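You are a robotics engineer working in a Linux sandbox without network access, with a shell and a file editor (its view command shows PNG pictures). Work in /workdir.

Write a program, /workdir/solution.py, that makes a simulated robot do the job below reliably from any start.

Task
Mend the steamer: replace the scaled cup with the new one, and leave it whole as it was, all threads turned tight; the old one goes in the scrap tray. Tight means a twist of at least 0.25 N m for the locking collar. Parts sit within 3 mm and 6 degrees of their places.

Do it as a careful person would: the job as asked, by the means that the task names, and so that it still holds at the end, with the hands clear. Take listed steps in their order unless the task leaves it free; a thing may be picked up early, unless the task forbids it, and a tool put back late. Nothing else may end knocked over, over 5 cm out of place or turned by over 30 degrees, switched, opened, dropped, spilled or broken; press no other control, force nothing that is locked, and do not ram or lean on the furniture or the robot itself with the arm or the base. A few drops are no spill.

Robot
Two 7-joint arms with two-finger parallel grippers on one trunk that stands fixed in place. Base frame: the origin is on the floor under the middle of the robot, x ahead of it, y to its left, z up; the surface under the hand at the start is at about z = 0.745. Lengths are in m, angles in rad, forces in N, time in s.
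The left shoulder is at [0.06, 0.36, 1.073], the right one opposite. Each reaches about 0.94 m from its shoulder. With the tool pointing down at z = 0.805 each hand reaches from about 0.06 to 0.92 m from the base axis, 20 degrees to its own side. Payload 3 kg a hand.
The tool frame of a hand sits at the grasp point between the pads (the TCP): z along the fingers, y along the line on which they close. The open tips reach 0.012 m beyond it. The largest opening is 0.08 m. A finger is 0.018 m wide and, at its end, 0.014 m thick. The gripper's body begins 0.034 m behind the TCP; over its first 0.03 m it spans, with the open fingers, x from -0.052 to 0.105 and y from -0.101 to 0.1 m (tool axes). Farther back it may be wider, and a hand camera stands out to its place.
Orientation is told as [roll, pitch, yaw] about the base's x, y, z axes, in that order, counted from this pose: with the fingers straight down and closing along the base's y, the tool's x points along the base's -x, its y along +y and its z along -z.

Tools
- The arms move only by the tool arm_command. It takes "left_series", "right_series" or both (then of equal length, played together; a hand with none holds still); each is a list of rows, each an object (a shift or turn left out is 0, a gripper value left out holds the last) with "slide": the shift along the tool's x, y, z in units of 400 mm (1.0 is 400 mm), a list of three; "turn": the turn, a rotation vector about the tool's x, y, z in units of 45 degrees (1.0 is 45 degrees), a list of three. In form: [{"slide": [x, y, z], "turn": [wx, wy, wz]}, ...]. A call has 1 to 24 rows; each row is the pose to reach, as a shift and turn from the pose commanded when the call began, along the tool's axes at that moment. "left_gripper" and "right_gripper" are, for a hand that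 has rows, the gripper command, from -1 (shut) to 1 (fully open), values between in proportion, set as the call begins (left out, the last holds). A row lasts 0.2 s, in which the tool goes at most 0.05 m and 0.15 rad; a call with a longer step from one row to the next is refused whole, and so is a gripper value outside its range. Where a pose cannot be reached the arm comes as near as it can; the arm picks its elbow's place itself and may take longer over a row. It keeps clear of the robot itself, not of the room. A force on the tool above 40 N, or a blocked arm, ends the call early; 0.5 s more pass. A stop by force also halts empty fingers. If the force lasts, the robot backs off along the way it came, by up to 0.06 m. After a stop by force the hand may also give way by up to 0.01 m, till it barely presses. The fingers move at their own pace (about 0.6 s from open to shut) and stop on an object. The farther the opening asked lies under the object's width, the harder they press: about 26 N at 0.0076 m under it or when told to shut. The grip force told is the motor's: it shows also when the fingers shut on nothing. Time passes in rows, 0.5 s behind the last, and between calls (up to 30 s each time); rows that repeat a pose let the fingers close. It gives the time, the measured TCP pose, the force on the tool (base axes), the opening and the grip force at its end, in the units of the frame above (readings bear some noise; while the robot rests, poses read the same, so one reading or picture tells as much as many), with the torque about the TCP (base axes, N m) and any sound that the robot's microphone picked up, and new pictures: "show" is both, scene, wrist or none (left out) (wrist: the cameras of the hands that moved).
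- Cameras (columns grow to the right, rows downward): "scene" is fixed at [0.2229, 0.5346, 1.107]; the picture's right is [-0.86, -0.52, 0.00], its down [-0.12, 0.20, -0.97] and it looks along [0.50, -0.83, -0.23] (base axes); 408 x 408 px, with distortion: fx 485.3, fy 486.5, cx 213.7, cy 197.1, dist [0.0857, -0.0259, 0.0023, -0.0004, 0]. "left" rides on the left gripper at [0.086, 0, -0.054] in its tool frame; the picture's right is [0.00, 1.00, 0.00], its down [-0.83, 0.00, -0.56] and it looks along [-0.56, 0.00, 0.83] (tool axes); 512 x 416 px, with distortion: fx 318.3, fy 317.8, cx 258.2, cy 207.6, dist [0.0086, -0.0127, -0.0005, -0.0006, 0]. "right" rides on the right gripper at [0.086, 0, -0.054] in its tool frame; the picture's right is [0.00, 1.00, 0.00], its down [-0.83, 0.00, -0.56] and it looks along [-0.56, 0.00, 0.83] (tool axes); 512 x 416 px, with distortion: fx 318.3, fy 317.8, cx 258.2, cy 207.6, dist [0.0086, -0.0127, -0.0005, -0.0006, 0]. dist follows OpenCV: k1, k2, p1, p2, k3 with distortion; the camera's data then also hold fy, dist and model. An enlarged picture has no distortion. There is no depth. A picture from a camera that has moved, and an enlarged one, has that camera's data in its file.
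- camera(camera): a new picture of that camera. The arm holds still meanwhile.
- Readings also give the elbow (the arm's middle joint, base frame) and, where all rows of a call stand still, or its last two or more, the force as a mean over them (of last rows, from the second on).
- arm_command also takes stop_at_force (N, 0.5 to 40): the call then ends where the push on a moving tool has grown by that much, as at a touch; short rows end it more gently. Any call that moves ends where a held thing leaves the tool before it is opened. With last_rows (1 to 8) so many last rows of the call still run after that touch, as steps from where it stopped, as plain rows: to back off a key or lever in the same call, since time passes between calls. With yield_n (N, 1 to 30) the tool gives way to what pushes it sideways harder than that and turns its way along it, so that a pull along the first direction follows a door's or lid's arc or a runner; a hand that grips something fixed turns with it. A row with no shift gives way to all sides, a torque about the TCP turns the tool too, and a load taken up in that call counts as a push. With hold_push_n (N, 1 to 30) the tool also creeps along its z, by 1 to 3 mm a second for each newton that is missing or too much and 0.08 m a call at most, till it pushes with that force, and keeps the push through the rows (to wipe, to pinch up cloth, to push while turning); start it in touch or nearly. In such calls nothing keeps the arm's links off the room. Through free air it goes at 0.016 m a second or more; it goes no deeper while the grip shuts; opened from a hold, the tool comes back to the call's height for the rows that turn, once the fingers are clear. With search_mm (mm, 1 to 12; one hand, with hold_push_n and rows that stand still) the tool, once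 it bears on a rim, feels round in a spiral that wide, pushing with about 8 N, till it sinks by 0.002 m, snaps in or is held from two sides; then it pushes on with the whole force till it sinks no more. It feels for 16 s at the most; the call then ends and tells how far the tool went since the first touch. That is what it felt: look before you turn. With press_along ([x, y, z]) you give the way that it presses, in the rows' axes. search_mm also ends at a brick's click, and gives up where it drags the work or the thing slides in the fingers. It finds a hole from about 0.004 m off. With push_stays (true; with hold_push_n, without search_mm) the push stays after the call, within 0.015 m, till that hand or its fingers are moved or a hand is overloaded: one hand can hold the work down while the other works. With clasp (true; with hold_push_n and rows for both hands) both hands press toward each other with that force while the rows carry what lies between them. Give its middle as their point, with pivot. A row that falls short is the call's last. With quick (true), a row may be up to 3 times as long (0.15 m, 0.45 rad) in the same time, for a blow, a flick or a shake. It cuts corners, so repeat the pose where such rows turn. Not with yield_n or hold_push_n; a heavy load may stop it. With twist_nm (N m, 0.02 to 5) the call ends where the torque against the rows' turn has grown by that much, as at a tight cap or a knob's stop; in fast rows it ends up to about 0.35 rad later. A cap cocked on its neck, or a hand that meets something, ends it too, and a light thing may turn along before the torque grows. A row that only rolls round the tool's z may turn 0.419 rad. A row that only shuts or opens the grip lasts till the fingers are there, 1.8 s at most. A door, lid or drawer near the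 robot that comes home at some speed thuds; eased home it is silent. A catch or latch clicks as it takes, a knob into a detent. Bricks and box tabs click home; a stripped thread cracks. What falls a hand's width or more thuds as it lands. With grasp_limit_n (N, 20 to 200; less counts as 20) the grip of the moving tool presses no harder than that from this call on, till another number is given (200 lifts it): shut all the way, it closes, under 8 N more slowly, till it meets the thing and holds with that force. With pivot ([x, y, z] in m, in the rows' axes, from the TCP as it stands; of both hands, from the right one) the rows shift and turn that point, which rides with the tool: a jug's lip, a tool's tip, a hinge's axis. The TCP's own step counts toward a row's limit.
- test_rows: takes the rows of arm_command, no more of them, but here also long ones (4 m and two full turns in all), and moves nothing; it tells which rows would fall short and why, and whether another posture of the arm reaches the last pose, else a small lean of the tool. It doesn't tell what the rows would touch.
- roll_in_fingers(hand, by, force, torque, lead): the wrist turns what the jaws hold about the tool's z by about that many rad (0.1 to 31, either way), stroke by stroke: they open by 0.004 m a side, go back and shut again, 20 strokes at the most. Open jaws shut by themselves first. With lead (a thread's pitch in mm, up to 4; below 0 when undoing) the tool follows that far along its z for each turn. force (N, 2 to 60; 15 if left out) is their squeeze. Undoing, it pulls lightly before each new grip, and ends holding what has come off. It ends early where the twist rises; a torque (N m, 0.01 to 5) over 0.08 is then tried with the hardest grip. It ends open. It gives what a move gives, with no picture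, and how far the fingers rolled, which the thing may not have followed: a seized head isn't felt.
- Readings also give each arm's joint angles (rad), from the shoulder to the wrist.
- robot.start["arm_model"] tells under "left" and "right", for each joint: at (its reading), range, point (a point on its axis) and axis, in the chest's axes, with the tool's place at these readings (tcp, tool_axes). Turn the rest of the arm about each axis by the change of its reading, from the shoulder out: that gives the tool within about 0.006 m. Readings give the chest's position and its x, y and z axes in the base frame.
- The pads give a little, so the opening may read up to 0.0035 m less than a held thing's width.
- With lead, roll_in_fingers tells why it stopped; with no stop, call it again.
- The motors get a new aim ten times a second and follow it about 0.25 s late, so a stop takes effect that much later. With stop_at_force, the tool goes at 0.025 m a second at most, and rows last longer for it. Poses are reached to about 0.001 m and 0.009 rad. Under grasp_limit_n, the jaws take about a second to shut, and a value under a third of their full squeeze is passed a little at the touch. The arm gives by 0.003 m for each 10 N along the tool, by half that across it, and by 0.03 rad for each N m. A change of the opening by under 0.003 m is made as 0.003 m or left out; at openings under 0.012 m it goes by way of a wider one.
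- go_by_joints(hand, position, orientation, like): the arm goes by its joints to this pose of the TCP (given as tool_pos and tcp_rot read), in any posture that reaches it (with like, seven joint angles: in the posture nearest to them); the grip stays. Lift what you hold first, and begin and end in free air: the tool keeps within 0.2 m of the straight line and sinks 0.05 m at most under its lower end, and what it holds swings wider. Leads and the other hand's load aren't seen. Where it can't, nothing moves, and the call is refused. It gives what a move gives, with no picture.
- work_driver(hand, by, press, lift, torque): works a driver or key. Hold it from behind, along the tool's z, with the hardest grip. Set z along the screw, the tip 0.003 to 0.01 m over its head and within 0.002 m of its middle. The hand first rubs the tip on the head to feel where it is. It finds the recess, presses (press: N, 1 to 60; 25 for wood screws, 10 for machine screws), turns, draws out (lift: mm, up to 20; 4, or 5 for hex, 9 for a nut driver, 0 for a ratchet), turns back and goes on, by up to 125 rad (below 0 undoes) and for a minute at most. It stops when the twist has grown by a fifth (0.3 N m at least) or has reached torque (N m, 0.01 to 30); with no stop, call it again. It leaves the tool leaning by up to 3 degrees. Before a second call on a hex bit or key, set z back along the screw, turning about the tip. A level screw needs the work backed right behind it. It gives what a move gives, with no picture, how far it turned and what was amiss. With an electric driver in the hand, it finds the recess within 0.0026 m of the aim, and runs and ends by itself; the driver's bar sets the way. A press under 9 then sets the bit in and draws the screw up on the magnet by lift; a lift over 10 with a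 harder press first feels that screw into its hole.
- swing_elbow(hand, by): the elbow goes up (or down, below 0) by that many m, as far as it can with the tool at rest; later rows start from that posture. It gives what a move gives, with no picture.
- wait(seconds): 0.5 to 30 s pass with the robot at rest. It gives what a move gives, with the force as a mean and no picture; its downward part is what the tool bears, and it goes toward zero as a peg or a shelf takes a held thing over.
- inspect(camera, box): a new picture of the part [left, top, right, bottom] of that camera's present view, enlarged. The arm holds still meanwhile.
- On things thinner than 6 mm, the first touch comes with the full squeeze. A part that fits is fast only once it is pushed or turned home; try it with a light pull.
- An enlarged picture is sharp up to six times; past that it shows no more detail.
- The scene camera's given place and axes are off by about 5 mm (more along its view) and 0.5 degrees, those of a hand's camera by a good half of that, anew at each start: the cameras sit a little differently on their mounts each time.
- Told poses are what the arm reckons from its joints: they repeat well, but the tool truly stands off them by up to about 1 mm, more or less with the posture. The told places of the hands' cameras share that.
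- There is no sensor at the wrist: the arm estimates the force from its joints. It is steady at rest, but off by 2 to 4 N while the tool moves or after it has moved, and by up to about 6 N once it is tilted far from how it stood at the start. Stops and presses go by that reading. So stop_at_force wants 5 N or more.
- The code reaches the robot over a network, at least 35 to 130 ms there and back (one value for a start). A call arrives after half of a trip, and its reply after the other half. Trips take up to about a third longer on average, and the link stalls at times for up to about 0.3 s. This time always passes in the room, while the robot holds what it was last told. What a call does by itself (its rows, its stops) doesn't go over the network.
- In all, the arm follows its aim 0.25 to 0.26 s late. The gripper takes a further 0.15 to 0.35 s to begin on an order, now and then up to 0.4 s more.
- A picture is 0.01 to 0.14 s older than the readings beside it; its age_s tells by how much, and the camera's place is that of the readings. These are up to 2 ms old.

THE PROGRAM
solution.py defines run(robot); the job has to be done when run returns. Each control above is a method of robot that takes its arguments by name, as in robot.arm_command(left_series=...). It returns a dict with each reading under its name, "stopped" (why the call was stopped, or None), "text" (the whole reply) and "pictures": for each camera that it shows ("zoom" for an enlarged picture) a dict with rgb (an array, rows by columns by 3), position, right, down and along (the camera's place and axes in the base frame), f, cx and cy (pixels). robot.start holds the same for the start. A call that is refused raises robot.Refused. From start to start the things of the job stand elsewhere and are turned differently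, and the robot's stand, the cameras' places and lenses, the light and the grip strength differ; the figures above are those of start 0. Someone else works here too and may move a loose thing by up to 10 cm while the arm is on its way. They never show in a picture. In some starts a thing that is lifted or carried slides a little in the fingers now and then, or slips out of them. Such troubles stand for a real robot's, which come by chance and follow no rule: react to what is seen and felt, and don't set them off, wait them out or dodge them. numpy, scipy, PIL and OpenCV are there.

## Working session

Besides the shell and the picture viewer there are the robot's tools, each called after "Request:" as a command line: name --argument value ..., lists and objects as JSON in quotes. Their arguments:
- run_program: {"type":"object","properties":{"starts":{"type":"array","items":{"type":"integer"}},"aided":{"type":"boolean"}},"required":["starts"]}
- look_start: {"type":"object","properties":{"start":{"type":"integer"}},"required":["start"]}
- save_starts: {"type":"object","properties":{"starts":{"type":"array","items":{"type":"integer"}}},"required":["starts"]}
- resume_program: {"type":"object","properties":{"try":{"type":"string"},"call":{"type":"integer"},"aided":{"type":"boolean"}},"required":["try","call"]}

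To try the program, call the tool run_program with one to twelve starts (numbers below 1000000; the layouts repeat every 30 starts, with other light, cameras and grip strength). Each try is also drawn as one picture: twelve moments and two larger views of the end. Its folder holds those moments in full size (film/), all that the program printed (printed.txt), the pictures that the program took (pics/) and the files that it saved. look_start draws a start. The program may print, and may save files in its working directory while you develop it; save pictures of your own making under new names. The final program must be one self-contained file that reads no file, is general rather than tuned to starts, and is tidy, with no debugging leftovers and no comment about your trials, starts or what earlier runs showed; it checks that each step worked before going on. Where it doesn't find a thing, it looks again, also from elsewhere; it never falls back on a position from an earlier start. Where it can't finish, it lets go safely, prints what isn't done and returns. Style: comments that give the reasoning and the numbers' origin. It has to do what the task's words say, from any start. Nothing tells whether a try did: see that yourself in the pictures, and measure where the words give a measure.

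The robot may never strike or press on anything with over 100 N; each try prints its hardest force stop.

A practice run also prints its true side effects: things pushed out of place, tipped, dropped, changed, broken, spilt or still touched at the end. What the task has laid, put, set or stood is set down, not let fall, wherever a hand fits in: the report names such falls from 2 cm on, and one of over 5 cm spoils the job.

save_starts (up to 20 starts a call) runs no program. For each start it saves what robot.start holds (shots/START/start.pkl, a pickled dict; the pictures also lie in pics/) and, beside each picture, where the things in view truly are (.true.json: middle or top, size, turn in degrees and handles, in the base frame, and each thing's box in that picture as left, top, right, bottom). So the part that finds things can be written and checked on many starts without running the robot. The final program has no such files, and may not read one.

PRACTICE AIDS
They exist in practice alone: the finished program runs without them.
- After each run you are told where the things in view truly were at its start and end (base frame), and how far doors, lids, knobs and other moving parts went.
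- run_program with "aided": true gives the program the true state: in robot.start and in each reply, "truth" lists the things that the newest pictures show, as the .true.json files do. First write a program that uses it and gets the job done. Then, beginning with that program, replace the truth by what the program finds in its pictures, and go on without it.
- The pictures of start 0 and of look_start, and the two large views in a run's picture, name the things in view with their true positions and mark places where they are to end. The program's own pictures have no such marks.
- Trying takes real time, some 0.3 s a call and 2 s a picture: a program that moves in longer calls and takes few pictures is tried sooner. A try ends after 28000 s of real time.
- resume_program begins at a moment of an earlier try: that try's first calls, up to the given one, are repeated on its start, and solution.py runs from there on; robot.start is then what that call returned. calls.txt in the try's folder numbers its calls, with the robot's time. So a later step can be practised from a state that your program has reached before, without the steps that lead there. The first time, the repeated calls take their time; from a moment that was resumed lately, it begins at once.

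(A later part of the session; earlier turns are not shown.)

```bash
cd /workdir && sed -n 262,490p src/e_job.py
```

```text
        """Find a part that is in no hand. One that got away over the steamer may be in its place again."""
        last = part.pose
        pose = self.see_on_steamer(arm, part) if self.above_base(last) else None
        if pose and np.linalg.norm(pose.foot - self.base.raised(part.rest).foot) < 0.003 and pose.tilt < 0.06:
            self.stack[part], part.pose, part.lost = part.rest, None, False
            return
        if part.lost:
            last = part.shape.resting(np.r_[last.foot[:2], BOARD])
        tilts = part.tilts if part.fallen else (0.0,)
        for guess in () if pose else self.guesses(arm, part.body, tilts, last, part):
            pose = self.close_look(arm, part.body, tilts, guess, part)
            if part.fallen:
                pose = self.second_look(arm, part, pose, guess)
            if pose:
                break
        if pose is None:
            raise Mishap(f'the {part.name} is not to be found')
        part.pose, part.lost = pose, False
        if part.fallen: print('! fallen', part.name, part.shape.middle(pose).round(3), np.degrees([pose.tilt, pose.heading]).round())

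    def see_basket(self, arm):
        """Find the basket after a fall, and see whether its lid is still on."""
        basket, lid = self.basket, self.lid
        last, basket.shape = basket.pose, BARE_BASKET
        self.see_part(arm, basket)
        pose = basket.pose or self.base.raised(basket.rest)
        middle = basket.shape.middle(pose)
        views = self.both_sides(arm, basket, middle)
        # The knob tells its attitude much better than the squat basket alone does.
        score, whole = find_askew(views, BASKET, middle - 0.016 * UP, (0, 0.2, 0.45), self.blockers(arm, basket))
        print('! whole', round(score, 2), round(whole.tilt, 2), [lid_on(view, whole) for view in views])
        if score > BEYOND_DOUBT and basket.pose:
            pose = whole
        if pose.tilt < 0.9 and all(lid_on(view, pose) for view in views):
            basket.shape, basket.pose = BASKET, basket.pose and pose
            self.parted, lid.pose, lid.lost = False, None, False
        elif not self.parted:
            self.parted, lid.pose, lid.fallen, lid.lost = True, last, True, True
            self.see_part(arm, lid)  # it may lie where a finger has to go

    def see_tray(self, arm):
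        for view in self.overviews(arm, self.tray):
            tray = find_tray(view)
            if tray is not None:
                self.tray = tray
                return
        raise Mishap('the scrap tray is not to be found')

    def see_load(self, arm, view):
        """Measure how the load sits in the fingers. If the picture is no good, the last measure stands."""
        score, pose = find_held(view, arm.load.body, arm.load_pose(), Pose(arm.place, arm.frame))
        if score > 0.3:
            arm.note_load(pose)

    def survey(self):
        """Find the steamer, the new cup, the tray and room to put things down."""
        middle = Pose([0.72, 0.0, BOARD])  # of what the two hands reach together
        views = []
        for ahead, aside in ((0.40, 0.2), (0.52, 0.16), (0.33, 0.33)):
            for arm in sorted(self.arms, key=lambda arm: abs(arm.place[1])):
                self.travel(arm, np.array([ahead, aside * arm.outward, 1.15]), facing(-aside * arm.outward))
            views += [arm.look() for arm in self.arms]
            score, self.base = max((hit for view in views for hit in scan(view, self.steamer(), middle, 0.32)[:1]),
                                   key=lambda hit: hit[0])
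            if score < SURE:
                self.base = None
                continue
            hits = [hit for view in views for hit in scan(view, self.new_cup.body, self.base, 0.4, self.things())]
            score, cup = max((hit for hit in hits if apart(hit[1].foot, self.base.foot) > 0.085), key=lambda hit: hit[0])
            trays = [tray for tray in map(find_tray, views) if tray is not None]
            if score > SURE and trays:
                self.new_cup.pose, self.tray, self.spots = cup, trays[-1], bare_spots(views)
                self.leaflet = self.base.foot + [0.155, 0.14, 0]  # the board's far edge, from here to the right
                return
        raise Stuck('the steamer, the new cup and the tray are not all to be found')

    def calibrate(self, arm):
        """Measure how the camera sits on the hand, from views of the steamer with the hand turned."""
        self.see_steamer(arm)
        views, poses, body = [], [], self.steamer()
        for distance, lean, spin in ((0.22, 0, 1.3), (0.22, 0, -1.3), (0.22, 0, 0), (0.28, 0.3, 0), (0.36, 0, 0)):
            views.append(self.look_at(arm, body, self.base, distance, lean, spin))
            start = slide(views[-1], body, self.base, 0.02)[1]
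            score, pose = fit(views[-1:], body, start, np.array([0.008] * 3 + [FIXED] * 3))
            if score < SURE:
                raise Mishap('the steamer has been moved')
            poses.append(pose)
        score, mount, pose = calibrate(views, body, poses, arm.mount)
        if score < SURE:
            raise Mishap('the views of the steamer do not agree')
        arm.mount, arm.calibrated, self.base = mount, True, pose

    # Taking and putting

    def grip_pose(self, arm, part, heading, lean):
        """The tool's place, from the foot of an upright part, and its axes."""
        if part is self.hood:
            heading -= PINCH_SIDE * arm.outward
            inward = np.array([np.cos(heading), np.sin(heading), 0.0])
            return part.grip_height * UP - PINCH_RADIUS * inward, facing(heading, HOOD_SLOPE, np.pi / 2 * arm.outward)
        # A leaning finger reaches deeper with its corner; only 14 mm of a cup stand out of the base.
        corner = 0.012 * (np.cos(lean) - 1) + 0.009 * np.sin(lean)
        return (part.grip_height + corner) * UP, facing(heading, lean)

    def grasp(self, arm, part, pose, goal):
        """Close the fingers on a standing part, leaning so that the same grip also reaches the goal."""
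        heading = arm.heading(pose.foot)
        if part is self.hood and pose.tilt > 0.5:  # by the top of its rim
            heading = pose.heading + PINCH_SIDE * arm.outward
        cocked = turn(tip_between(UP, pose.axis))
        options = []
        for lean, offset in lattice(np.arange(0, 0.65, 0.08), self.turns(part)):
            place, frame = self.grip_pose(arm, part, heading + offset, lean)
            there = self.grip_pose(arm, part, arm.heading(goal), lean)
            poses = [(pose.foot + cocked @ place + rise * UP, cocked @ frame) for rise in (0.0, 0.06)]
            options.append((4 * lean + abs(offset), poses + [(goal + there[0], there[1])], heading + offset))
        _, poses, heading = self.choose(arm, options, but=self.base if part in self.stack else part)
        self.approach(arm, part, *poses[0])
        self.shut_on(arm, part)
        self.take_up(arm, part, Pose(pose.foot, cocked @ turn(heading * UP)))

    def before(self, part, place, frame):
        """Where the TCP is, backed off along the fingers, when their tips clear the part by 15 mm."""
        pose = self.base.raised(self.stack[part]) if part in self.stack else part.pose
        points = (pose.to_world(part.shape.surface()) - place) @ frame
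        return place + (points[abs(points[:, 0]) < 0.025, 2].min() - 0.027) * frame[:, 2] if part is not self.hood \
            else place - 0.046 * frame[:, 2]

    def approach(self, arm, part, place, frame, width=None):
        """Bring the open fingers round a part, after a last look that it is still there."""
        self.travel(arm, self.before(part, place, frame), frame)
        arm.span = width or part.width
        arm.set_fingers(arm.opening)
        body, pose, but = (self.steamer(), self.base, self.base) if part in self.stack else (part.body, part.pose, part)
        score, seen = fit([arm.look()], body, pose, STANDING, self.blockers(arm, but))
        if score and (score < 0.4 or apart(seen.foot, pose.foot) > 0.003):  # no score: a neighbour hides it
            raise Mishap(f'the {part.name} is no longer where it was')
        if arm.move(place, frame, 0.005, stop_at_force=TOUCH) and np.linalg.norm(arm.place - place) > 0.002:
            self.bumps.append((place, frame))
            raise Mishap(f'the hand met something on its way to the {part.name}')

    def shut_on(self, arm, part):
        arm.set_fingers(0.0)
        if not arm.grips():
            raise Mishap(f'the fingers missed the {part.name}')

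    def take_up(self, arm, part, pose):
        """From now on the part rides with the hand; the pose's heading marks the way that the hand faces."""
        arm.load, part.pose = part, None
        arm.note_load(pose)
        self.stack.pop(part, None)

    def lower(self, arm, height):
        """Lower the load till it is borne; gives how far above that height its foot has stopped."""
        for force in (TOUCH, TOUCH + 2):  # the first stop may be the reading's noise
            drop = arm.load_pose().foot[2] - height + 0.004
            arm.move(arm.place - drop * UP, pace=0.004, stop_at_force=force)
            short = arm.load_pose().foot[2] - height
            if short < 0.002:
                break
        return short

    def let_go(self, arm, part):
        arm.load = None
        arm.set_fingers(arm.opening)
        arm.go(self.before(part, arm.place, arm.frame), pace=0.015)

    def set_down(self, arm, spot, tilt=0.0, turns=None):
        """Stand the load on a spot (or lay it there), turned from the arm's heading by one of `turns`."""
        part = arm.load

        def over(height, heading):
            return arm.carrying(part.shape.resting(spot + height * UP, heading, tilt))

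        options = [(abs(offset), [over(0.004, arm.heading(spot) + offset)], arm.heading(spot) + offset)
                   for offset in (self.turns(part) if turns is None else turns)]
        heading = self.choose(arm, options)[2]
        self.travel(arm, *over(0.025, heading))  # 7 mm over the tray's rim, 16 mm over the board's edge
        self.see_load(arm, arm.look())
        arm.go(*over(0.012, heading), 0.005)
        pose = part.shape.resting(spot, heading, tilt)
        if self.lower(arm, pose.foot[2]) > 0.004:
            raise Mishap(f'something is in the way where the {part.name} was to stand')
        part.pose, part.fallen = pose, tilt > 0
        self.let_go(arm, part)

    def righting(self, arm, part):
        """How to turn a fallen part toward upright in one go: (tilt to leave it at, waist, lean).

        The hand takes it leaning with the camera low, and sets it down leaning the other way, as far
        as the gripper's body clears the table at both ends. The part topples the rest of the way.
        """
        tilt, points = part.pose.tilt, arm.points()
        for goal in np.arange(max(rest for rest in part.tilts if rest < tilt - 0.5), tilt, 0.1):
            grips = lattice(part.waists, np.arange(0, 1, 0.05))
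            room = [min(part.shape.resting(np.zeros(3), 0, now).to_world(waist * UP)[2]
                        + (points @ facing(np.pi, lean + now - tilt)[2]).min() for now in (tilt, goal))
                    for waist, lean in grips]
            if max(room) > 0.005:
                break
        return goal, *grips[np.argmax(room)]

    def stand_up(self, arm, part):
        """Turn a fallen part toward upright, or else take it to where there is room for that."""
        pose, middle = part.pose, part.shape.middle(part.pose)
        goal, waist, slant = self.righting(arm, part)
        ahead, inverted = arm.heading(middle), pose.tilt > 3
        handle = 0.0 if inverted else min(part.waists, key=lambda waist: abs(waist - part.shape.height / 2))
        options = []
        for heading in ahead + np.arange(24) * np.pi / 12 if inverted else [pose.heading]:
            held = Pose(pose.foot, tipped(heading, pose.tilt))
            if 1.0 < abs(wrap(heading - ahead)) < 2.2:  # the arm can lean the hand that far only sideways
                options.append((0, [(held.to_world(waist * UP), facing(heading + np.pi, slant))], held, waist, goal))
            # Just to move it, the hand may lean for its reach and to dodge a neighbour.
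            for lean, dodge, spin in lattice([0, 0.15, 0.3], [0, -0.4, 0.4], [0] if inverted else [0, np.pi]):
                tip = facing(ahead, lean) @ facing(ahead).T @ facing(heading, dodge) @ facing(heading).T
                cost, frame = 1 + 4 * (lean + abs(dodge)), tip @ facing(heading + spin)
                options.append((cost, [(held.to_world(handle * UP), frame)], held, handle, pose.tilt))
                if part.shape is CUP and not inverted and not dodge:  # last resort: by the top of its ends
                    across = middle + 0.023 * UP, frame @ turn(np.pi / 2 * UP)
                    options.append((cost + 6, [across], held, handle, pose.tilt))
        _, poses, held, waist, goal = self.choose(arm, options, but=part)
        self.approach(arm, part, *poses[0], part.shape.width_at(waist))
        self.shut_on(arm, part)
        spot = self.free_spot(arm, part)
        self.take_up(arm, part, held)
        try:
            arm.go(arm.place + 0.025 * UP, pace=0.008)
            self.set_down(arm, spot, goal, np.pi / 2 * np.array([0.8, 1, 1.2, -0.8, -1, -1.2]))
```

```bash
cd /workdir && cat src/d_arm.py src/b_shapes.py
```

```text
# ------------------------------------------------------------------------------------- moving

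DOWN = np.diag([-1.0, 1.0, -1.0])        # the tool's axes with the fingers straight down
CAMERA = np.array([0.086, 0.0, -0.054])  # in the tool's frame
OPEN = 0.08
EASY_REACH = 0.70                        # shoulder to wrist; the two links add up to 0.719 m


def facing(heading, lean=0.0, spin=0.0):
    """Tool axes: the fingers lean toward `heading`, and the hand is spun about them."""
    return tipped(heading, -lean) @ turn(spin * UP) @ DOWN


def row(shift=np.zeros(3), spin=np.zeros(3)):
    """A row of arm_command, from metres and radians."""
    return {'slide': (np.asarray(shift) / 0.4).tolist(), 'turn': (np.asarray(spin) / (np.pi / 4)).tolist()}


class Arm:
    """One arm, its camera and what it holds."""

    def __init__(self, robot, side):
        self.robot, self.side = robot, side
        self.outward = 1 if side == 'left' else -1
        self.shoulder = np.array([0.06, 0.36 * self.outward, 1.073])
        # The last joint's range is lopsided: this is the hand's spin in the middle of it.
        self.easy_spin = self.outward * np.mean(robot.start['arm_model'][side]['range'][6])
        self.reply = robot.start
        self.mount, self.calibrated = np.zeros(6), False
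        self.load = None  # the part in the fingers
        self.hold = None  # and its pose in the tool's frame
        self.span = OPEN  # the width of what the fingers are to hold

    def read(self, name):
        return np.array(self.reply[f'{self.side}_{name}'], float)

    @property
    def place(self):
        return self.read('tool_pos')

    @property
    def frame(self):
        return Rotation.from_euler('xyz', self.read('tcp_rot')).as_matrix() @ DOWN

    @property
    def width(self):
        return float(self.read('grip_width'))

    @property
    def opening(self):
        """Of the fingers, to pass round what they are to hold."""
        return float(np.clip(self.span + 0.02, 0.03, OPEN))

    def heard(self, sound):
        return any(line.startswith('heard') and sound in line for line in self.reply['text'].split('\n'))

    def heading(self, point):
        return np.arctan2(*(point - self.shoulder)[1::-1])

    def stretch(self, place, frame):
        """From the shoulder to the wrist, which lies 0.21 m behind the TCP and 0.088 m off its axis."""
        arm = place - 0.21 * frame[:, 2] - self.shoulder
        along = arm @ frame[:, 2]
        return np.hypot(along, np.linalg.norm(arm - along * frame[:, 2]) - 0.088)

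    def twist(self, place, frame):
        """About how far the last joint stands from the middle of its range at that pose."""
        _, _, z, w = Rotation.from_matrix(frame @ DOWN.T).as_quat()
        return wrap(2 * np.arctan2(z, w) - self.heading(place) - self.easy_spin)

    def swing(self, place, frame):
        """The turn to that pose, as (angle, axes at a share of it).

        The fingers' axis takes the shortest way, which keeps the wrist within reach, and the hand
        rolls about it the way round that the last joint allows.
        """
        first = self.frame
        yaw = self.twist(place, frame) + self.heading(place) - self.twist(self.place, first) - self.heading(self.place)
        tip = tip_between(first[:, 2], frame[:, 2])
        roll = wrap(turn_of(first.T @ turn(-tip) @ frame)[2] + yaw) - yaw
        return np.hypot(np.linalg.norm(tip), roll), lambda share: turn(share * tip) @ first @ turn(share * roll * UP)

    def row_to(self, place, frame):
        return row((place - self.place) @ self.frame, turn_of(self.frame.T @ frame))

    def reaches(self, place, frame):
        """Whether the arm can get there by way of a point above it, clear of the robot itself."""
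        above = place + 0.05 * UP
        poses = ((self.place + above) / 2, self.swing(place, frame)[1](0.5)), (above, frame), (place, frame)
        rows = [self.row_to(*pose) for pose in poses]
        return 'fall short' not in self.robot.test_rows(**{f'{self.side}_series': rows})['text']

    def load_pose(self):
        return Pose(self.place + self.frame @ self.hold.foot, self.frame @ self.hold.frame)

    def note_load(self, pose):
        self.hold = Pose((pose.foot - self.place) @ self.frame, self.frame.T @ pose.frame)

    def carrying(self, pose):
        """The tool's place and axes at which the load has that pose."""
        frame = pose.frame @ self.hold.frame.T
        return pose.foot - frame @ self.hold.foot, frame

    def points(self):
        """Points over the fingers, the gripper's body, the wrist and the load, in the tool's frame."""
        half = self.width / 2 if self.load else 0.036
        fingers = [[x, side * (half + y), z] for x in (-0.009, 0.009) for side in (-1, 1)
                   for y, z in ((0, 0.012), (0.014, 0.012), (0.018, -0.005), (0.026, -0.02))]
        bar = lattice([-0.035, 0, 0.035], np.linspace(-0.1, 0.1, 9), [-0.034, -0.064])
        camera = lattice([-0.052, 0.06, 0.083, 0.105], [-0.03, 0, 0.03], [-0.034, -0.064])
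        wrist = [[0.06 * np.cos(angle), 0.06 * np.sin(angle), z]
                 for angle in np.arange(8) * np.pi / 4 for z in (-0.1, -0.15, -0.2, -0.25)]
        load = self.hold.to_world(self.load.shape.surface()) if self.load else np.zeros((0, 3))
        return np.vstack([fingers, bar, camera, wrist, load])

    def grips(self):
        """The pads give by up to 3.5 mm, and a stepped part may sit on a narrower or wider step."""
        return max(self.span - 0.012, 0.001) < self.width < self.span + 0.008

    def play(self, rows, opening=None, **options):
        """Run rows; tells whether the call was stopped. Notices a load that has got away."""
        options[f'{self.side}_series'] = rows
        if opening is not None:
            options[f'{self.side}_gripper'] = 2 * opening / OPEN - 1
        self.reply = self.robot.arm_command(**options)
        stopped = self.reply['stopped'] or ''
        if self.load and ('left the tool' in stopped or not self.grips()):
            part, self.load = self.load, None
            part.pose, part.fallen, part.lost = self.load_pose(), True, True
            raise Mishap(f'the {part.name} slipped out of the fingers')
        return bool(stopped)

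    def set_fingers(self, opening):
        self.play([row()], opening)

    def move(self, place, frame=None, pace=0.04, **options):
        """In a straight line from the measured pose, `pace` m a row; tells whether it was stopped."""
        frame = self.frame if frame is None else frame
        while True:
            angle, axes = self.swing(place, frame)
            count = int(max(np.linalg.norm(place - self.place) / pace, angle / 0.125)) + 1
            shares = np.minimum(np.arange(1, min(count + 1, 24) + 1) / count, 1)  # the last row settles
            rows = [self.row_to(self.place + share * (place - self.place), axes(share)) for share in shares]
            stopped = self.play(rows, **options)
            if stopped or count < 24 or 'out of reach' in self.reply['text']:
                return stopped

    def go(self, place, frame=None, pace=0.04):
        """A move through free air, which has to arrive.

        Each move lands within about 0.5 mm, however short it is, so nothing finer is corrected.
        """
        frame = self.frame if frame is None else frame
        for allowed in (0.002, 0.003, 0.005):
            if self.move(place, frame, pace):
                raise Mishap(f'the {self.side} arm was stopped: {self.reply["stopped"]}')
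            if np.linalg.norm(place - self.place) < allowed:
                return
        raise Mishap(f'the {self.side} arm cannot get to {place.round(2)}')

    def roll(self, angle, pace, **options):
        """Turn about the tool's axis; over 0 is anticlockwise seen from above. Gives (stopped, angle)."""
        before = self.frame
        count = int(np.ceil(abs(angle) / pace))
        stopped = self.play([row(spin=-angle * UP * (i + 1) / count) for i in range(count)], **options)
        turned = turn_of(self.frame @ before.T)[2]
        return stopped, turned + 2 * np.pi * round((angle / 2 - turned) / (2 * np.pi))

    def press(self, force, rows=6, **options):
        """Bear straight down with that force."""
        self.play([row()] * rows, hold_push_n=force, press_along=(-UP @ self.frame).tolist(), **options)

    def tuck_elbow(self):
        """Bring the elbow back over the arm if it has wandered, toward a wall or the other arm."""
        aside = (self.read('elbow') - self.shoulder)[1] * self.outward
        if aside > 0.09 or abs(self.read('joint angles')[2]) > 1.2:
            self.reply = self.robot.swing_elbow(hand=self.side, by=0.2)

    def look(self):
        return View(self.robot.camera(camera=self.side)['pictures'][self.side], self.mount)

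# ---------------------------------------------------------------------------------- the parts

class Pose:
    """Where a round part is: the middle of its foot, and a frame whose z is its axis."""

    def __init__(self, foot, frame=np.eye(3)):
        self.foot, self.frame = np.array(foot, float), frame

    def to_world(self, points):
        return points @ self.frame.T + self.foot

    def to_local(self, points):
        return (points - self.foot) @ self.frame

    def moved(self, step):
        """Shifted by step[:3] and turned about the foot by step[3:], in base axes."""
        return Pose(self.foot + step[:3], turn(step[3:]) @ self.frame)

    def raised(self, height):
        return Pose(self.to_world(height * UP), self.frame)

    @property
    def axis(self):
        return self.frame[:, 2]

    @property
    def tilt(self):
        return np.arccos(np.clip(self.axis[2], -1, 1))

    @property
    def heading(self):
        """The way that its x axis points if it stands, or its top if it lies."""
        return np.arctan2(-self.frame[0, 1], self.frame[1, 1])


# What a corner of a section shows in a picture: an edge only where it is the silhouette,
# an edge from wherever it is seen, or nothing to rely on.
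SOFT, SHARP, NONE = range(3)


class Shape:
    """A solid of revolution, from the corners (radius mm, height mm, kind) of its section."""

    CELL = 0.00025
    ROSE = np.array([way(np.arange(48) * np.pi / 24) for way in (np.cos, np.sin)])  # directions in the section

    def __init__(self, *corners):
        self.section = np.array([corner[:2] for corner in corners]) / 1000
        self.kinds = [corner[2] for corner in corners]
        self.radius, self.height = self.section.max(axis=0)
        solid = np.zeros((int(self.height / self.CELL) + 4, int(self.radius / self.CELL) + 4), np.uint8)
        cv2.fillPoly(solid, [np.round(self.section / self.CELL).astype(np.int32) + [0, 1]], 1)
        # A cell smaller all round, so that a ray which only grazes the surface is not hidden.
        self.solid = cv2.erode(solid, np.ones((3, 3), np.uint8)) > 0
        self.skin = np.vstack([np.linspace(a, b, int(np.linalg.norm(b - a) / 0.005) + 1, endpoint=False)
                               for a, b in zip(self.section, self.section[1:])])

    def middle(self, pose):
        return pose.to_world(self.height / 2 * UP)

    def resting(self, spot, heading=0.0, tilt=0.0):
        """Its pose with its middle over a spot of a level surface, tipped by `tilt` toward `heading`."""
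        frame = tipped(heading, tilt)
        lift = (self.section @ [np.sin(tilt), -np.cos(tilt)]).max()
        return Pose(spot + lift * UP - self.height / 2 * frame[:, 2] * [1, 1, 0], frame)

    def width_at(self, height):
        """Between two pads at that height."""
        return 2 * self.skin[abs(self.skin[:, 1] - height) < 0.006, 0].max()

    def distance(self, points):
        """From points (in its own frame) to its convex hull, so that a hollow does not count as room."""
        flat = np.c_[np.hypot(points[:, 0], points[:, 1]), points[:, 2]]
        return (flat @ self.ROSE - (self.section @ self.ROSE).max(axis=0)).max(axis=1)

    def surface(self):
        """Points spread over it, for keeping it clear of other things."""
        r, z, angle = *self.skin[::2].T[:, :, None], np.linspace(0, 2 * np.pi, 12, endpoint=False)
        return np.stack([r * np.cos(angle), r * np.sin(angle), z + 0 * angle], axis=-1).reshape(-1, 3)

    def hides(self, points, eye):
        """Which points lie behind the solid as seen from the eye (both in its own frame)."""
        rays = unit(eye - points)
        middle, size = self.height / 2 * UP, np.hypot(self.radius, self.height / 2)
        nearest = ((middle - points) * rays).sum(axis=1)
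        passes = np.linalg.norm(points + nearest[:, None] * rays - middle, axis=1) < size
        steps = np.maximum(nearest[passes, None] + np.arange(-size, size, 0.001), 0.002)
        way = points[passes, None] + steps[..., None] * rays[passes, None]
        rows = np.round(way[..., 2] / self.CELL).astype(int) + 1
        cols = np.round(np.hypot(way[..., 0], way[..., 1]) / self.CELL).astype(int)
        passes[passes] = self.solid[np.clip(rows, 0, self.solid.shape[0] - 1),
                                    np.minimum(cols, self.solid.shape[1] - 1)].any(axis=1)
        return passes

    def edges(self, eye, spacing):
        """Points and directions of the edges that an eye would see if nothing hid them."""
        along = unit(np.diff(self.section, axis=0))
        normals = np.c_[along[:, 1], -along[:, 0]]
        away, bearing = max(np.hypot(eye[0], eye[1]), 1e-6), np.arctan2(eye[1], eye[0])
        points, directions = [], []
        for i in range(1, len(self.section) - 1):
            (r, z), kind = self.section[i], self.kinds[i]
            if kind == SHARP or (kind == SOFT and along[i] @ normals[i - 1] < 0):
                # The corner's circle is a silhouette where just one of its two faces is seen.
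                angle = np.linspace(0, 2 * np.pi, int(2 * np.pi * r / spacing) + 8, endpoint=False)
                sight = np.c_[away * np.cos(angle) - r, np.full(len(angle), eye[2] - z)]
                before, after = sight @ normals[i - 1] > 0, sight @ normals[i] > 0
                angle = angle[before | after if kind == SHARP else before != after] + bearing
                points.append(np.c_[r * np.cos(angle), r * np.sin(angle), np.full(len(angle), z)])
                directions.append(np.c_[-np.sin(angle), np.cos(angle), np.zeros(len(angle))])
            if NONE not in self.kinds[i:i + 2] and normals[i, 0] > 0.1:
                # An outer face has two straight silhouettes, where the sight is tangent to it.
                cosine = (r - normals[i, 1] / normals[i, 0] * (eye[2] - z)) / away
                side = self.section[i + 1] - self.section[i]
                count = int(np.linalg.norm(side) / spacing + 0.7)
                if abs(cosine) < 1 and count:
                    line = self.section[i] + np.outer((np.arange(count) + 0.5) / count, side)
                    for angle in bearing + np.arccos(cosine) * np.array([1, -1]):
                        plane = np.array([[np.cos(angle), np.sin(angle), 0], UP])
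                        points.append(line @ plane)
                        directions.append(np.tile(along[i] @ plane, (count, 1)))
        return np.vstack(points), np.vstack(directions)


# The sections were measured from pictures taken all round each part.
BASE = Shape((0, 0, NONE), (60, 0, NONE), (60, 4, NONE), (64.2, 4.5, SOFT), (64, 11.5, NONE),
             (63.7, 12.6, SHARP), (63.4, 22, SOFT), (62.6, 32, SOFT), (62.1, 38, SOFT), (58.6, 48, SOFT),
             (51.8, 61, SOFT), (48.2, 68.5, SOFT), (46, 71.7, SOFT), (34, 74.5, NONE), (32.5, 75, NONE),
             (32.3, 85.3, SOFT), (28, 85, NONE), (26.4, 83.8, SHARP), (26.5, 45, NONE), (0, 45, NONE))
CUP = Shape((0, 0, NONE), (25.8, 0, SHARP), (26, 53.9, SHARP), (23, 53.9, SHARP), (23, 3, NONE), (0, 3, NONE))
BASKET = Shape((0, 0, NONE), (21.5, 0, SOFT), (22, 16, SOFT), (26.2, 16.4, SOFT), (26, 28, NONE),
               (25, 28.1, NONE), (24.8, 31.3, SHARP), (4, 31.5, NONE), (4, 37, NONE), (6.9, 37.3, SOFT),
               (6.5, 49, SOFT), (0, 49, NONE))  # with the vent lid on it
BARE_BASKET = Shape((0, 0, NONE), (20, 0, SHARP), (22, 2, SOFT), (22, 16, SOFT), (26.2, 16.4, SHARP),
                    (26.1, 28, SHARP), (0, 28, NONE))  # from outside only, so it fits with or without the lid
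LID = Shape((0, 0, NONE), (18.5, 0, SHARP), (19, 5, NONE), (25, 5, SOFT), (24.8, 8.3, SHARP), (4, 8.5, NONE),
            (4, 14, NONE), (6.9, 14.3, SOFT), (6.5, 26, SOFT), (0, 26, NONE))
COLLAR = Shape((0, 0, NONE), (37.4, 0, SOFT), (37.6, 14, SOFT), (30.8, 21.5, SOFT), (30.6, 43.3, SOFT),
               (27.4, 43.6, SOFT), (27.6, 60, SOFT), (23.2, 61.2, SOFT), (22.7, 73, SOFT), (18.8, 73, SHARP),
               (19, 30, NONE), (0, 30, NONE))
HOOD = Shape((0, 0, NONE), (26.4, 0, SOFT), (26.4, 20, SOFT), (55, 70, SOFT), (61, 84.9, SOFT),
             (62.5, 85.9, SOFT), (62.9, 87.2, SOFT), (62.5, 88.5, SOFT), (61.4, 89.4, SOFT), (59.8, 89.4, SOFT),
             (58.7, 88.5, SOFT), (58.3, 87.2, SOFT), (58.7, 85.9, SOFT), (59, 84.9, NONE), (53, 70, NONE),
             (24.4, 21, NONE), (0, 21, NONE))
HOOD_SLOPE = np.arctan2(55 - 26.4, 70 - 20)  # of its wall, from the vertical


class Part:
    """A part that gets carried. `rest`, `seat` and `entry` are heights of its foot above the base's."""

    def __init__(self, name, shape, entry, rest, seat, grip_height, width, tilts, waists):
        self.name, self.shape = name, shape
        self.entry = entry              # where it first meets what it goes on or into
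        self.rest = rest                # where it stops under its own weight
        self.seat = seat                # where it belongs
        self.grip_height = grip_height  # of the TCP above its foot
        self.width = width              # between the pads
        self.tilts = tilts              # at which it may come to rest after a fall
        self.waists = waists            # heights above its foot where it can then be gripped
        self.pose = None                # while it is off the steamer and in no hand
        self.fallen = False             # so it need not be upright
        self.lost = False               # not seen since its fall

    @property
    def body(self):
        return [(self.shape, 0.0)]
```

```bash
cd /workdir && cat src/c_vision.py
```

```text
# ------------------------------------------------------------------------------------- seeing

# A body is a list of (shape, height of its foot) on one axis. Blockers are (shape, pose).

def height_of(body):
    return max(height + shape.height for shape, height in body)


class View:
    """A picture with its camera's geometry; `mount` is the camera's shift and turn on its mount."""

    def __init__(self, picture, mount, gap=4):
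        self.picture = picture
        self.gap = gap  # px between the points of an outline
        self.remount(mount)
        smooth = cv2.GaussianBlur(picture['rgb'].astype(np.float32) / 255, (0, 0), 0.9)
        self.lab = cv2.cvtColor(smooth, cv2.COLOR_RGB2Lab)
        self.dx = cv2.Sobel(self.lab, cv2.CV_32F, 1, 0, scale=1 / 8)
        self.dy = cv2.Sobel(self.lab, cv2.CV_32F, 0, 1, scale=1 / 8)
        # The edges' direction as a doubled angle. Any slope well over the sensor's noise (1.5
        # Lab units a pixel) counts in full, so light and contrast hardly matter.
        slope = self.dx + 1j * self.dy
        self.grain = (slope ** 2).sum(axis=2) / ((abs(slope) ** 2).sum(axis=2) + 1.5 ** 2)

    def remount(self, mount):
        told = np.array([self.picture[key] for key in ('right', 'down', 'along')])
        self.mount = mount
        self.eye = self.picture['position'] + mount[:3] @ told
        self.axes = turn(mount[3:]) @ told

    def shrunk(self, factor):
        """The same at a smaller size, where edges are wider and a fit converges from farther off."""
        p = self.picture
        rgb = cv2.resize(p['rgb'], None, fx=1 / factor, fy=1 / factor, interpolation=cv2.INTER_AREA)
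        return View(dict(p, rgb=rgb, f=p['f'] / factor, fy=p['fy'] / factor, cx=(p['cx'] + 0.5) / factor - 0.5,
                         cy=(p['cy'] + 0.5) / factor - 0.5), self.mount, self.gap / factor)

    def project(self, points):
        p = self.picture
        k1, k2, p1, p2, _ = p['dist']
        local = (points - self.eye) @ self.axes.T
        depth = np.maximum(local[..., 2], 1e-3)
        x, y = local[..., 0] / depth, local[..., 1] / depth
        r2 = np.minimum(x * x + y * y, 2.0)  # far outside the picture the lens model folds back
        gain = 1 + k1 * r2 + k2 * r2 * r2 + 2 * (p1 * y + p2 * x)
        return np.stack([p['cx'] + p['f'] * (x * gain + p2 * r2), p['cy'] + p['fy'] * (y * gain + p1 * r2)], axis=-1)

    def inside(self, pixels, margin=4):
        return ((pixels >= margin) & (pixels < np.array(self.grain.shape[::-1]) - 1 - margin)).all(axis=-1)

    @staticmethod
    def sample(image, pixels):
        return cv2.remap(image, pixels.astype(np.float32), None, cv2.INTER_CUBIC)

    def outline(self, body, pose, blockers=(), thin=1):
        """A body's visible edge points, in its own frame, and their normals in the picture."""
        eye = pose.to_local(self.eye)
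        spacing = thin * self.gap * np.linalg.norm(eye) / self.picture['f']
        edges = [shape.edges(eye - height * UP, spacing) for shape, height in body]
        points = np.vstack([edge[0] + height * UP for edge, (_, height) in zip(edges, body)])
        directions = np.vstack([edge[1] for edge in edges])
        world = pose.to_world(points)
        pixels = self.project(world)
        seen = self.inside(pixels)
        for shape, where in [(shape, pose.raised(height)) for shape, height in body] + list(blockers):
            seen[seen] = ~shape.hides(where.to_local(world[seen]), where.to_local(self.eye))
        tangents = self.project(pose.to_world(points + 1e-4 * directions)) - pixels
        return points[seen], unit(tangents[seen, ::-1] * [1, -1] + 1e-12)

    def agreement(self, points, normals, weights=None):
        """How well the picture's edges run along an outline: 0 by chance, 1 at best."""
        (rows, cols), pixels = self.grain.shape, self.project(points)
        u, v = np.round(np.moveaxis(pixels, -1, 0)).astype(int)
        grain = self.grain[np.clip(v, 0, rows - 1), np.clip(u, 0, cols - 1)] * self.inside(pixels, 0)
        along = (grain * (normals[..., 0] - 1j * normals[..., 1]) ** 2).real
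        return along.mean(axis=-1) if weights is None else along @ weights

    def match(self, points, normals, reach):
        """The picture's edge across each outline point, within about `reach` px, and its weight."""
        pixels, offsets = self.project(points), np.arange(-2 * reach, 2 * reach + 0.1, 0.25)
        lines = pixels[:, None] + offsets[:, None] * normals[:, None]
        strength = np.linalg.norm(self.sample(self.dx, lines) * normals[:, 0, None, None]
                                  + self.sample(self.dy, lines) * normals[:, 1, None, None], axis=2)
        left, mid, right, offsets = strength[:, :-2], strength[:, 1:-1], strength[:, 2:], offsets[1:-1]
        merit = mid * (mid >= left) * (mid > right) * np.exp(-0.5 * (offsets / reach) ** 2)
        best = np.arange(len(pixels)), merit.argmax(axis=1)
        left, mid, right = left[best], mid[best], right[best]
        peak = offsets[best[1]] + 0.125 * np.clip((right - left) / np.maximum(2 * mid - left - right, 1e-6), -1, 1)
        return pixels + peak[:, None] * normals, (merit[best] > 0) * mid ** 2 / (mid ** 2 + 3.0 ** 2)


FIXED = 1e-6  # the spread of a number that a fit is not to change
STANDING = np.array([0.005, 0.005, 0.001, FIXED, FIXED, FIXED])
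LYING = np.array([0.005, 0.005, 0.001, FIXED, FIXED, 0.1])
FREE = np.array([0.005, 0.005, 0.005, 0.05, 0.05, 0.05])
FEW = 25      # fewer outline points than this prove nothing
CHANCE = 0.3  # the agreement that the best of many wrong fits reaches
SURE = 0.5    # right ones, from close by, reach 0.6 and more
BEYOND_DOUBT = 0.66  # for a free pose: the steamer's own rings can pass for a part's rim with 0.62


def solve(residuals, weights, start, sigma, scale):
    """Robust least squares for a few small corrections; `sigma` tells how large each may be."""
    x = start.copy()
    for _ in range(3):
        now = residuals(x)
        slopes = np.stack([(residuals(x + 1e-3 * step) - now) / 1e-3 for step in np.diag(sigma)], axis=1)
        trust = weights / (1 + (now / scale) ** 2)
        normal = slopes.T @ (slopes * trust[:, None]) + np.eye(len(x))
        x = x - sigma * np.linalg.solve(normal, slopes.T @ (trust * now) + x / sigma)
    return x


def misfit(view, points, normals, targets):
    """How far outline points lie off their edges, in px."""
    return ((view.project(points) - targets) * normals).sum(axis=1)


def fit(views, body, pose, sigma, blockers=()):
    """Settle a nearly right pose on the edges in some pictures. Gives (worst agreement, pose)."""
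    step = np.zeros(6)
    for reach in (2.5, 1.5, 1.0):
        now = pose.moved(step)
        outlines = [(view, *view.outline(body, now, blockers)) for view in views]
        if min(len(points) for _, points, _ in outlines) < FEW:
            return 0.0, pose
        targets, weights = zip(*(view.match(now.to_world(points), normals, reach) for view, points, normals in outlines))

        def residuals(x):
            return np.concatenate([misfit(view, pose.moved(x).to_world(points), normals, target)
                                   for (view, points, normals), target in zip(outlines, targets)])

        step = solve(residuals, np.concatenate(weights), step, sigma, 0.4 * reach)
    pose = pose.moved(step)
    return min(view.agreement(pose.to_world(points), normals) for view, points, normals in outlines), pose


def slide(view, body, pose, span, blockers=()):
    """The best place for a body within `span` of a pose, at the same height. Gives (agreement, pose)."""
    points, normals = view.outline(body, pose, blockers, thin=2)
    if len(points) < FEW:
        return 0.0, pose
    # An edge is some 4 px wide in `grain`, so steps of 1.5 px cannot jump over it.
    count = int(span * view.picture['f'] / np.linalg.norm(pose.foot - view.eye) / 1.5) + 1
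    steps = np.linspace(-span, span, 2 * count + 1)
    shifts = lattice(steps, steps, [0.0])
    # Each sixth of the way round counts alike, or one long edge, such as the board's, would pass for the whole.
    around = view.project(pose.to_world(points)) - view.project(pose.to_world(height_of(body) / 2 * UP))
    sixth = (np.arctan2(*around.T) * 3 / np.pi + 3).astype(int) % 6
    weights = 1 / (6 * np.maximum(np.bincount(sixth), 2)[sixth])
    scores = view.agreement(pose.to_world(points) + shifts[:, None], normals, weights)
    return scores.max(), Pose(pose.foot + shifts[scores.argmax()], pose.frame)


def scan(view, body, around, span, blockers=()):
    """Places within `span` of a pose where a body may be, the likeliest first."""
    # The outline changes with the place, so it is drawn anew for each tile of 40 mm.
    steps = 0.04 * np.arange(-round(span / 0.04), round(span / 0.04) + 1)
    tiles = [Pose(around.foot + shift, around.frame) for shift in lattice(steps, steps, [0.0])]
    found = [slide(view, body, tile, 0.02, blockers) for tile in tiles if view.inside(view.project(tile.foot))]
    return sorted(found, key=lambda hit: -hit[0])


def vacant(shape, pose, things):
    """Whether a shape can be there, beside the things that rest on the table."""
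    return all(apart(shape.middle(pose), other.middle(where)) > 0.65 * (shape.radius + other.radius)
               for other, where in things if other.middle(where)[2] < BOARD + 0.05)


def likeliest(view, body, starts, blockers):
    """The best sure fit from several starts on the table, each up to 20 mm off, or None.

    Best is the one that explains the most edge beyond chance: by agreement alone a cup would
    do as well upside down, which only leaves out the edge of its mouth.
    """
    half = view.shrunk(2)  # shows a faint edge better, such as the scaled cup's on the wood
    hits = [fit([half], body, slide(half, body, start, 0.02, blockers)[1], LYING, blockers) for start in starts]
    hits = [fit([view], body, pose, LYING, blockers) for score, pose in hits
            if score > SURE and vacant(body[0][0], pose, blockers)]
    evidence = [(score - CHANCE) * len(view.outline(body, pose, blockers)[0]) for score, pose in hits]
    return hits[np.argmax(evidence)][1] if hits and max(evidence) > FEW else None


def attitudes(shape, spot, tilts, count=24):
    """The poses in which a shape may rest on a spot; a fit takes up what lies between them."""
    return [shape.resting(spot, heading, tilt) for tilt in tilts
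            for heading in (np.arange(count) * 2 * np.pi / count if 0 < tilt < np.pi else [0.0])]


def find_askew(views, shape, spot, tilts, blockers, others=()):
    """The best free pose within 20 mm of a spot, from about those tilts or from `others`. Gives (agreement, pose)."""
    body, coarse = [(shape, 0.0)], [view.shrunk(3) for view in views]
    starts = [slide(coarse[0], body, start, 0.02, blockers)[1] for start in attitudes(shape, spot, tilts, 12)]
    hits = [fit(coarse, body, start, FREE, blockers) for start in starts + list(others)]
    for keep, sized in (16, coarse), (12, [view.shrunk(2) for view in views]), (8, views), (3, views):
        hits = [fit(sized, body, pose, FREE, blockers) for _, pose in sorted(hits, key=lambda hit: -hit[0])[:keep]]
    score, pose = max(hits, key=lambda hit: hit[0])
    return score, Pose(pose.foot, tipped(np.arctan2(*pose.axis[1::-1]), pose.tilt))


def calibrate(views, body, poses, mount):
    """A camera's error on its mount, from views of one body that stood still.

    `poses` are the places that each view alone gives. They differ because the error turns
    with the hand, and only the true mount makes them agree. Gives (worst agreement, mount, pose).
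    """
    start = Pose(np.mean([pose.foot for pose in poses], axis=0) * [1, 1, 0] + BOARD * UP)
    sigma = np.array([0.004] * 3 + [0.007] * 3 + [0.01, 0.01, 0.0007])  # from the task's figures
    x = np.r_[mount, np.zeros(3)]
    for view in views:
        view.remount(mount)
    for reach in (2.0, 2.0, 1.5, 1.0):
        outlines = [view.outline(body, pose) for view, pose in zip(views, poses)]
        matches = [view.match(pose.to_world(points), normals, reach)
                   for view, pose, (points, normals) in zip(views, poses, outlines)]

        def residuals(x):
            errors = []
            for view, (points, normals), (targets, _) in zip(views, outlines, matches):
                view.remount(x[:6])
                errors.append(misfit(view, start.to_world(points) + x[6:], normals, targets))
            return np.concatenate(errors)

        weights = np.concatenate([weight for _, weight in matches])
        for scale in (10.0, 2.0, 0.4 * reach):
            x = solve(residuals, weights, x, sigma, scale)
        residuals(x)
        poses = [Pose(start.foot + x[6:])] * len(views)
    worst = min(view.agreement(poses[0].to_world(points), normals) for view, (points, normals) in zip(views, outlines))
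    return worst, x[:6], poses[0]


def find_held(view, body, pose, tool):
    """The pose of a held part that was at `pose` and may have slid. Gives (agreement, pose).

    The pads fix it across the fingers, so it can only have moved in their plane: it is sought
    there in a picture a third the size, whose edges are wide enough for steps of 1.5 mm.
    """
    coarse = view.shrunk(3)
    points, normals = coarse.outline(body, pose, thin=1.5)
    if len(points) < FEW:
        return 0.0, pose
    steps = np.arange(-8, 9) * 0.0015
    shifts = lattice(steps, [0.0], steps) @ tool.frame.T
    best = -1.0, pose
    for angle in np.arange(-14, 15) * 0.025:
        swing = turn(angle * tool.frame[:, 1])
        swung = Pose(tool.foot + swing @ (pose.foot - tool.foot), swing @ pose.frame)
        scores = coarse.agreement(swung.to_world(points) + shifts[:, None], normals)
        if scores.max() > best[0]:
            best = scores.max(), Pose(swung.foot + shifts[scores.argmax()], swung.frame)
    starts = pose, fit([coarse], body, best[1], FREE)[1]
    return max((fit([view], body, start, FREE) for start in starts), key=lambda hit: hit[0])


def lid_on(view, basket):
    """Whether the basket's rim is covered: bare, it is green, with a Lab a of about -30."""
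    angles = np.arange(24) * np.pi / 12
    rim = basket.to_world(np.c_[0.022 * np.cos(angles), 0.022 * np.sin(angles), np.full(24, 0.03)])
    return np.mean(view.sample(view.lab, view.project(rim[None]))[0, :, 1] < -15) < 0.25


CELL = 0.0025
MAP_X, MAP_Y = np.arange(0.25, 1.05, CELL), np.arange(-0.75, 0.75, CELL)


def colour_map(view, height):
    """Strength and hue (degrees) of the Lab colour over the table, as it lies at that height."""
    pixels = view.project(lattice(MAP_X, MAP_Y, [height])).reshape(len(MAP_X), len(MAP_Y), 2)
    _, a, b = np.moveaxis(view.sample(view.lab, pixels), 2, 0)
    return np.hypot(a, b), np.degrees(np.arctan2(b, a))


def find_tray(view):
    """The middle of the floor of the red tray (110 x 130 mm), or None if it is not all seen."""
    # The tray's hue is about 40 degrees; the wood's is over 65, and the pink collar is too small.
    strength, hue = colour_map(view, TRAY_RIM)
    red = ((strength > 22) & (hue > 25) & (hue < 56)).astype(np.uint8)
    red = cv2.morphologyEx(red, cv2.MORPH_OPEN, np.ones((2, 2), np.uint8))
    for contour in cv2.findContours(red, cv2.RETR_EXTERNAL, cv2.CHAIN_APPROX_SIMPLE)[0]:
        (col, line), size, _ = cv2.minAreaRect(contour)
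        short, long = np.sort(size) * CELL
        if 0.098 < short < 0.14 and 0.118 < long < 0.16:
            return np.array([MAP_X[0] + line * CELL, MAP_Y[0] + col * CELL, TRAY_FLOOR])
    return None


def bare_spots(views):
    """Places with 55 mm of bare wood all round: the widest foot has a radius of 38 mm."""
    maps = [colour_map(view, TABLE) for view in views]
    wood = np.any([(strength > 20) & (hue > 60) & (hue < 100) for strength, hue in maps], axis=0)
    room = cv2.distanceTransform(np.pad(wood, 1).astype(np.uint8), cv2.DIST_L2, 5)[1:-1, 1:-1] * CELL
    return lattice(MAP_X[::4], MAP_Y[::4], [TABLE])[room[::4, ::4].ravel() > 0.055]
```

```bash
cd /workdir && cat dev/sh2.sh dev/show.sh dev/resume.py; ls dev; cat runs/061_start189/printed.txt | cut -c1-220; wc -l runs/061_start189/calls.txt
```

```text
#!/bin/bash
# compact trace: sh2.sh RUN from to THING
W=400 /workdir/dev/show.sh $1 $2 $3 t | python3 -c "
import sys,re
keep=sys.argv[1].split(',') if len(sys.argv)>1 else []
fits=[]
def flush():
    global fits
    if fits: print('     ',len(fits),'fits, best',max(fits,key=lambda l:float(l.split()[1])).strip()); fits=[]
for l in sys.stdin:
    l=l.rstrip()
    if l.strip().startswith('fit '): fits.append(l); continue
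    flush()
    l=re.sub(r'(\w+)=\[[^]]*\]\S* ?',lambda m:m.group(0) if m.group(1) in keep else '',l)
    l=re.sub(r' Tz \S+','',l); l=re.sub(r' el \S+','',l)
    print(l[:200])
flush()
" $4
#!/bin/bash
# usage: show.sh RUNPREFIX from to
d=$(ls -d /workdir/runs/$1* | tail -1); cut -c1-400 $(find $d -name trace.txt | head -1) | awk -v a=${2:-0} -v b=${3:-9999} '/^#/{n=substr($1,2)+0} n>=a&&n<=b' | if [ -z "$4" ]; then sed 's/ \(new\|base\|hood\|collar\|basket\|sca\|tray\|top\)=.*//'; else cat; fi | cut -c1-${W:-220}
# usage: resume.py TRY STEP [STOP] -> writes dev/_res.py
import sys,pickle,glob,base64,zlib
d=sorted(glob.glob(f'/workdir/runs/{sys.argv[1]}*'))[-1]
S=pickle.load(open(glob.glob(d+'/**/states.pkl',recursive=True)[0],'rb'))
if len(sys.argv)<3:
    print([(i,n,name) for i,(n,name,_) in S.items()]); sys.exit()
i=int(sys.argv[2]); n,name,s=S[i]
open('/workdir/dev/_res.py','w').write(f"\nimport base64,zlib\n_RESUME=({i},_pickle.loads(zlib.decompress(base64.b64decode({base64.b64encode(zlib.compress(pickle.dumps(s)))!r}))))\n_STOP={sys.argv[3] if len(sys.argv)>3 else 99}\n")
print(d,'call',n,name)
_cfg.py
_res.py
_res15.py
ba.pkl
ba.py
build.sh
dr.sh
drop.py
drop2.py
dry.py
dry2.py
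e1.py
e10.py
e11.py
e12.py
e13.py
e14.py
e15.py
e2.py
e3.py
e4.py
e5.py
e6.py
e7.py
e8.py
e9.py
ed.py
h1.py
h2.py
h3.py
h4.py
h5.py
h6.py
h7.py
hd.py
k1.py
k2.py
last.sh
left0.png
left1.png
lib0.py
m.png
m2.png
mk.sh
mk15.py
mont.py
ortho.py
ov.py
pic.py
prof.py
resume.py
right0.png
right1.png
scene0.png
scene1.png
sh2.sh
shapes.py
show.sh
side.py
src_v1
src_v2
src_v3
src_v4
src_v5
src_v6
src_v7
src_v8
src_v9
summ.py
t1.py
t10.py
t2.py
t3.py
t4.py
t5.py
t6.py
t7.py
t8.py
t9.py
trace.py
vis.py
x1.py
x2.py
x3.py
x4.py
x5.py
[73] take off the locking collar: the locking collar slipped out of the fingers
[82] ! perched locking collar 0.78 [0.714 0.008 0.878] 7.3
[82] ! fallen locking collar [0.714 0.008 0.878] [  7. -42.]
[111] ! drop herb basket [-0.13  -0.001  0.069]
[112] take off the herb basket: the herb basket slipped out of the fingers
[121] ! second herb basket 0.81 0.0 0.81 0.08
[121] ! fallen herb basket [0.58  0.011 0.768] [0. 1.]
[125] ! whole 0.73 0.01 [np.True_, np.True_]
[164] ! drop scaled cup [-0.     0.     0.099]
[165] scrap the scaled cup: the scaled cup slipped out of the fingers
[176] ! perched scaled cup 0.39 [0.711 0.01  0.831] 6.8
[183] ! second scaled cup 0.0 None 0.22 2.07
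[191] ! second scaled cup 0.87 3.14 0.87 3.13
[191] ! fallen scaled cup [ 0.665 -0.147  0.78 ] [180.  -1.]
[213] ! second scaled cup 0.61 3.14 0.61 3.14
[213] ! fallen scaled cup [0.359 0.1   0.77 ] [180.   4.]
[241] ! second scaled cup 0.52 1.57 0.27 1.99
[241] ! fallen scaled cup [0.36  0.097 0.771] [ 90. -33.]
[264] ! second scaled cup 0.54 1.57 0.35 1.9
[264] ! fallen scaled cup [0.361 0.103 0.771] [ 90. -15.]
[286] ! second scaled cup 0.55 1.57 0.3 2.78
[286] ! fallen scaled cup [0.359 0.097 0.771] [ 90. -14.]
[300] scrap the scaled cup: the scaled cup cannot be stood up
[304] clear the hands: the right arm was stopped: stopped in row 10 (right hand): the arm was blocked (forearm on something outside); the commanded pose is now the measured one
[306] clear the hands: the right arm was stopped: stopped in row 2 (right hand): the arm was blocked (forearm on something outside); the commanded pose is now the measured one
[308] clear the hands: the right arm was stopped: stopped in row 2 (right hand): the arm was blocked (forearm on something outside); the commanded pose is now the measured one
[310] clear the hands: the right arm was stopped: stopped in row 2 (right hand): the arm was blocked; the commanded pose is now the measured one
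[312] clear the hands: the right arm was stopped: stopped in row 2 (right hand): the arm was blocked; the commanded pose is now the measured one
[314] clear the hands: the right arm was stopped: stopped in row 3 (right hand): the arm was blocked; the commanded pose is now the measured one
[314] Not done: scrap the scaled cup; put on the new cup; put on the herb basket; put on the locking collar; tighten the collar; put on the face hood; press the hood home; check the work
314 runs/061_start189/calls.txt
```

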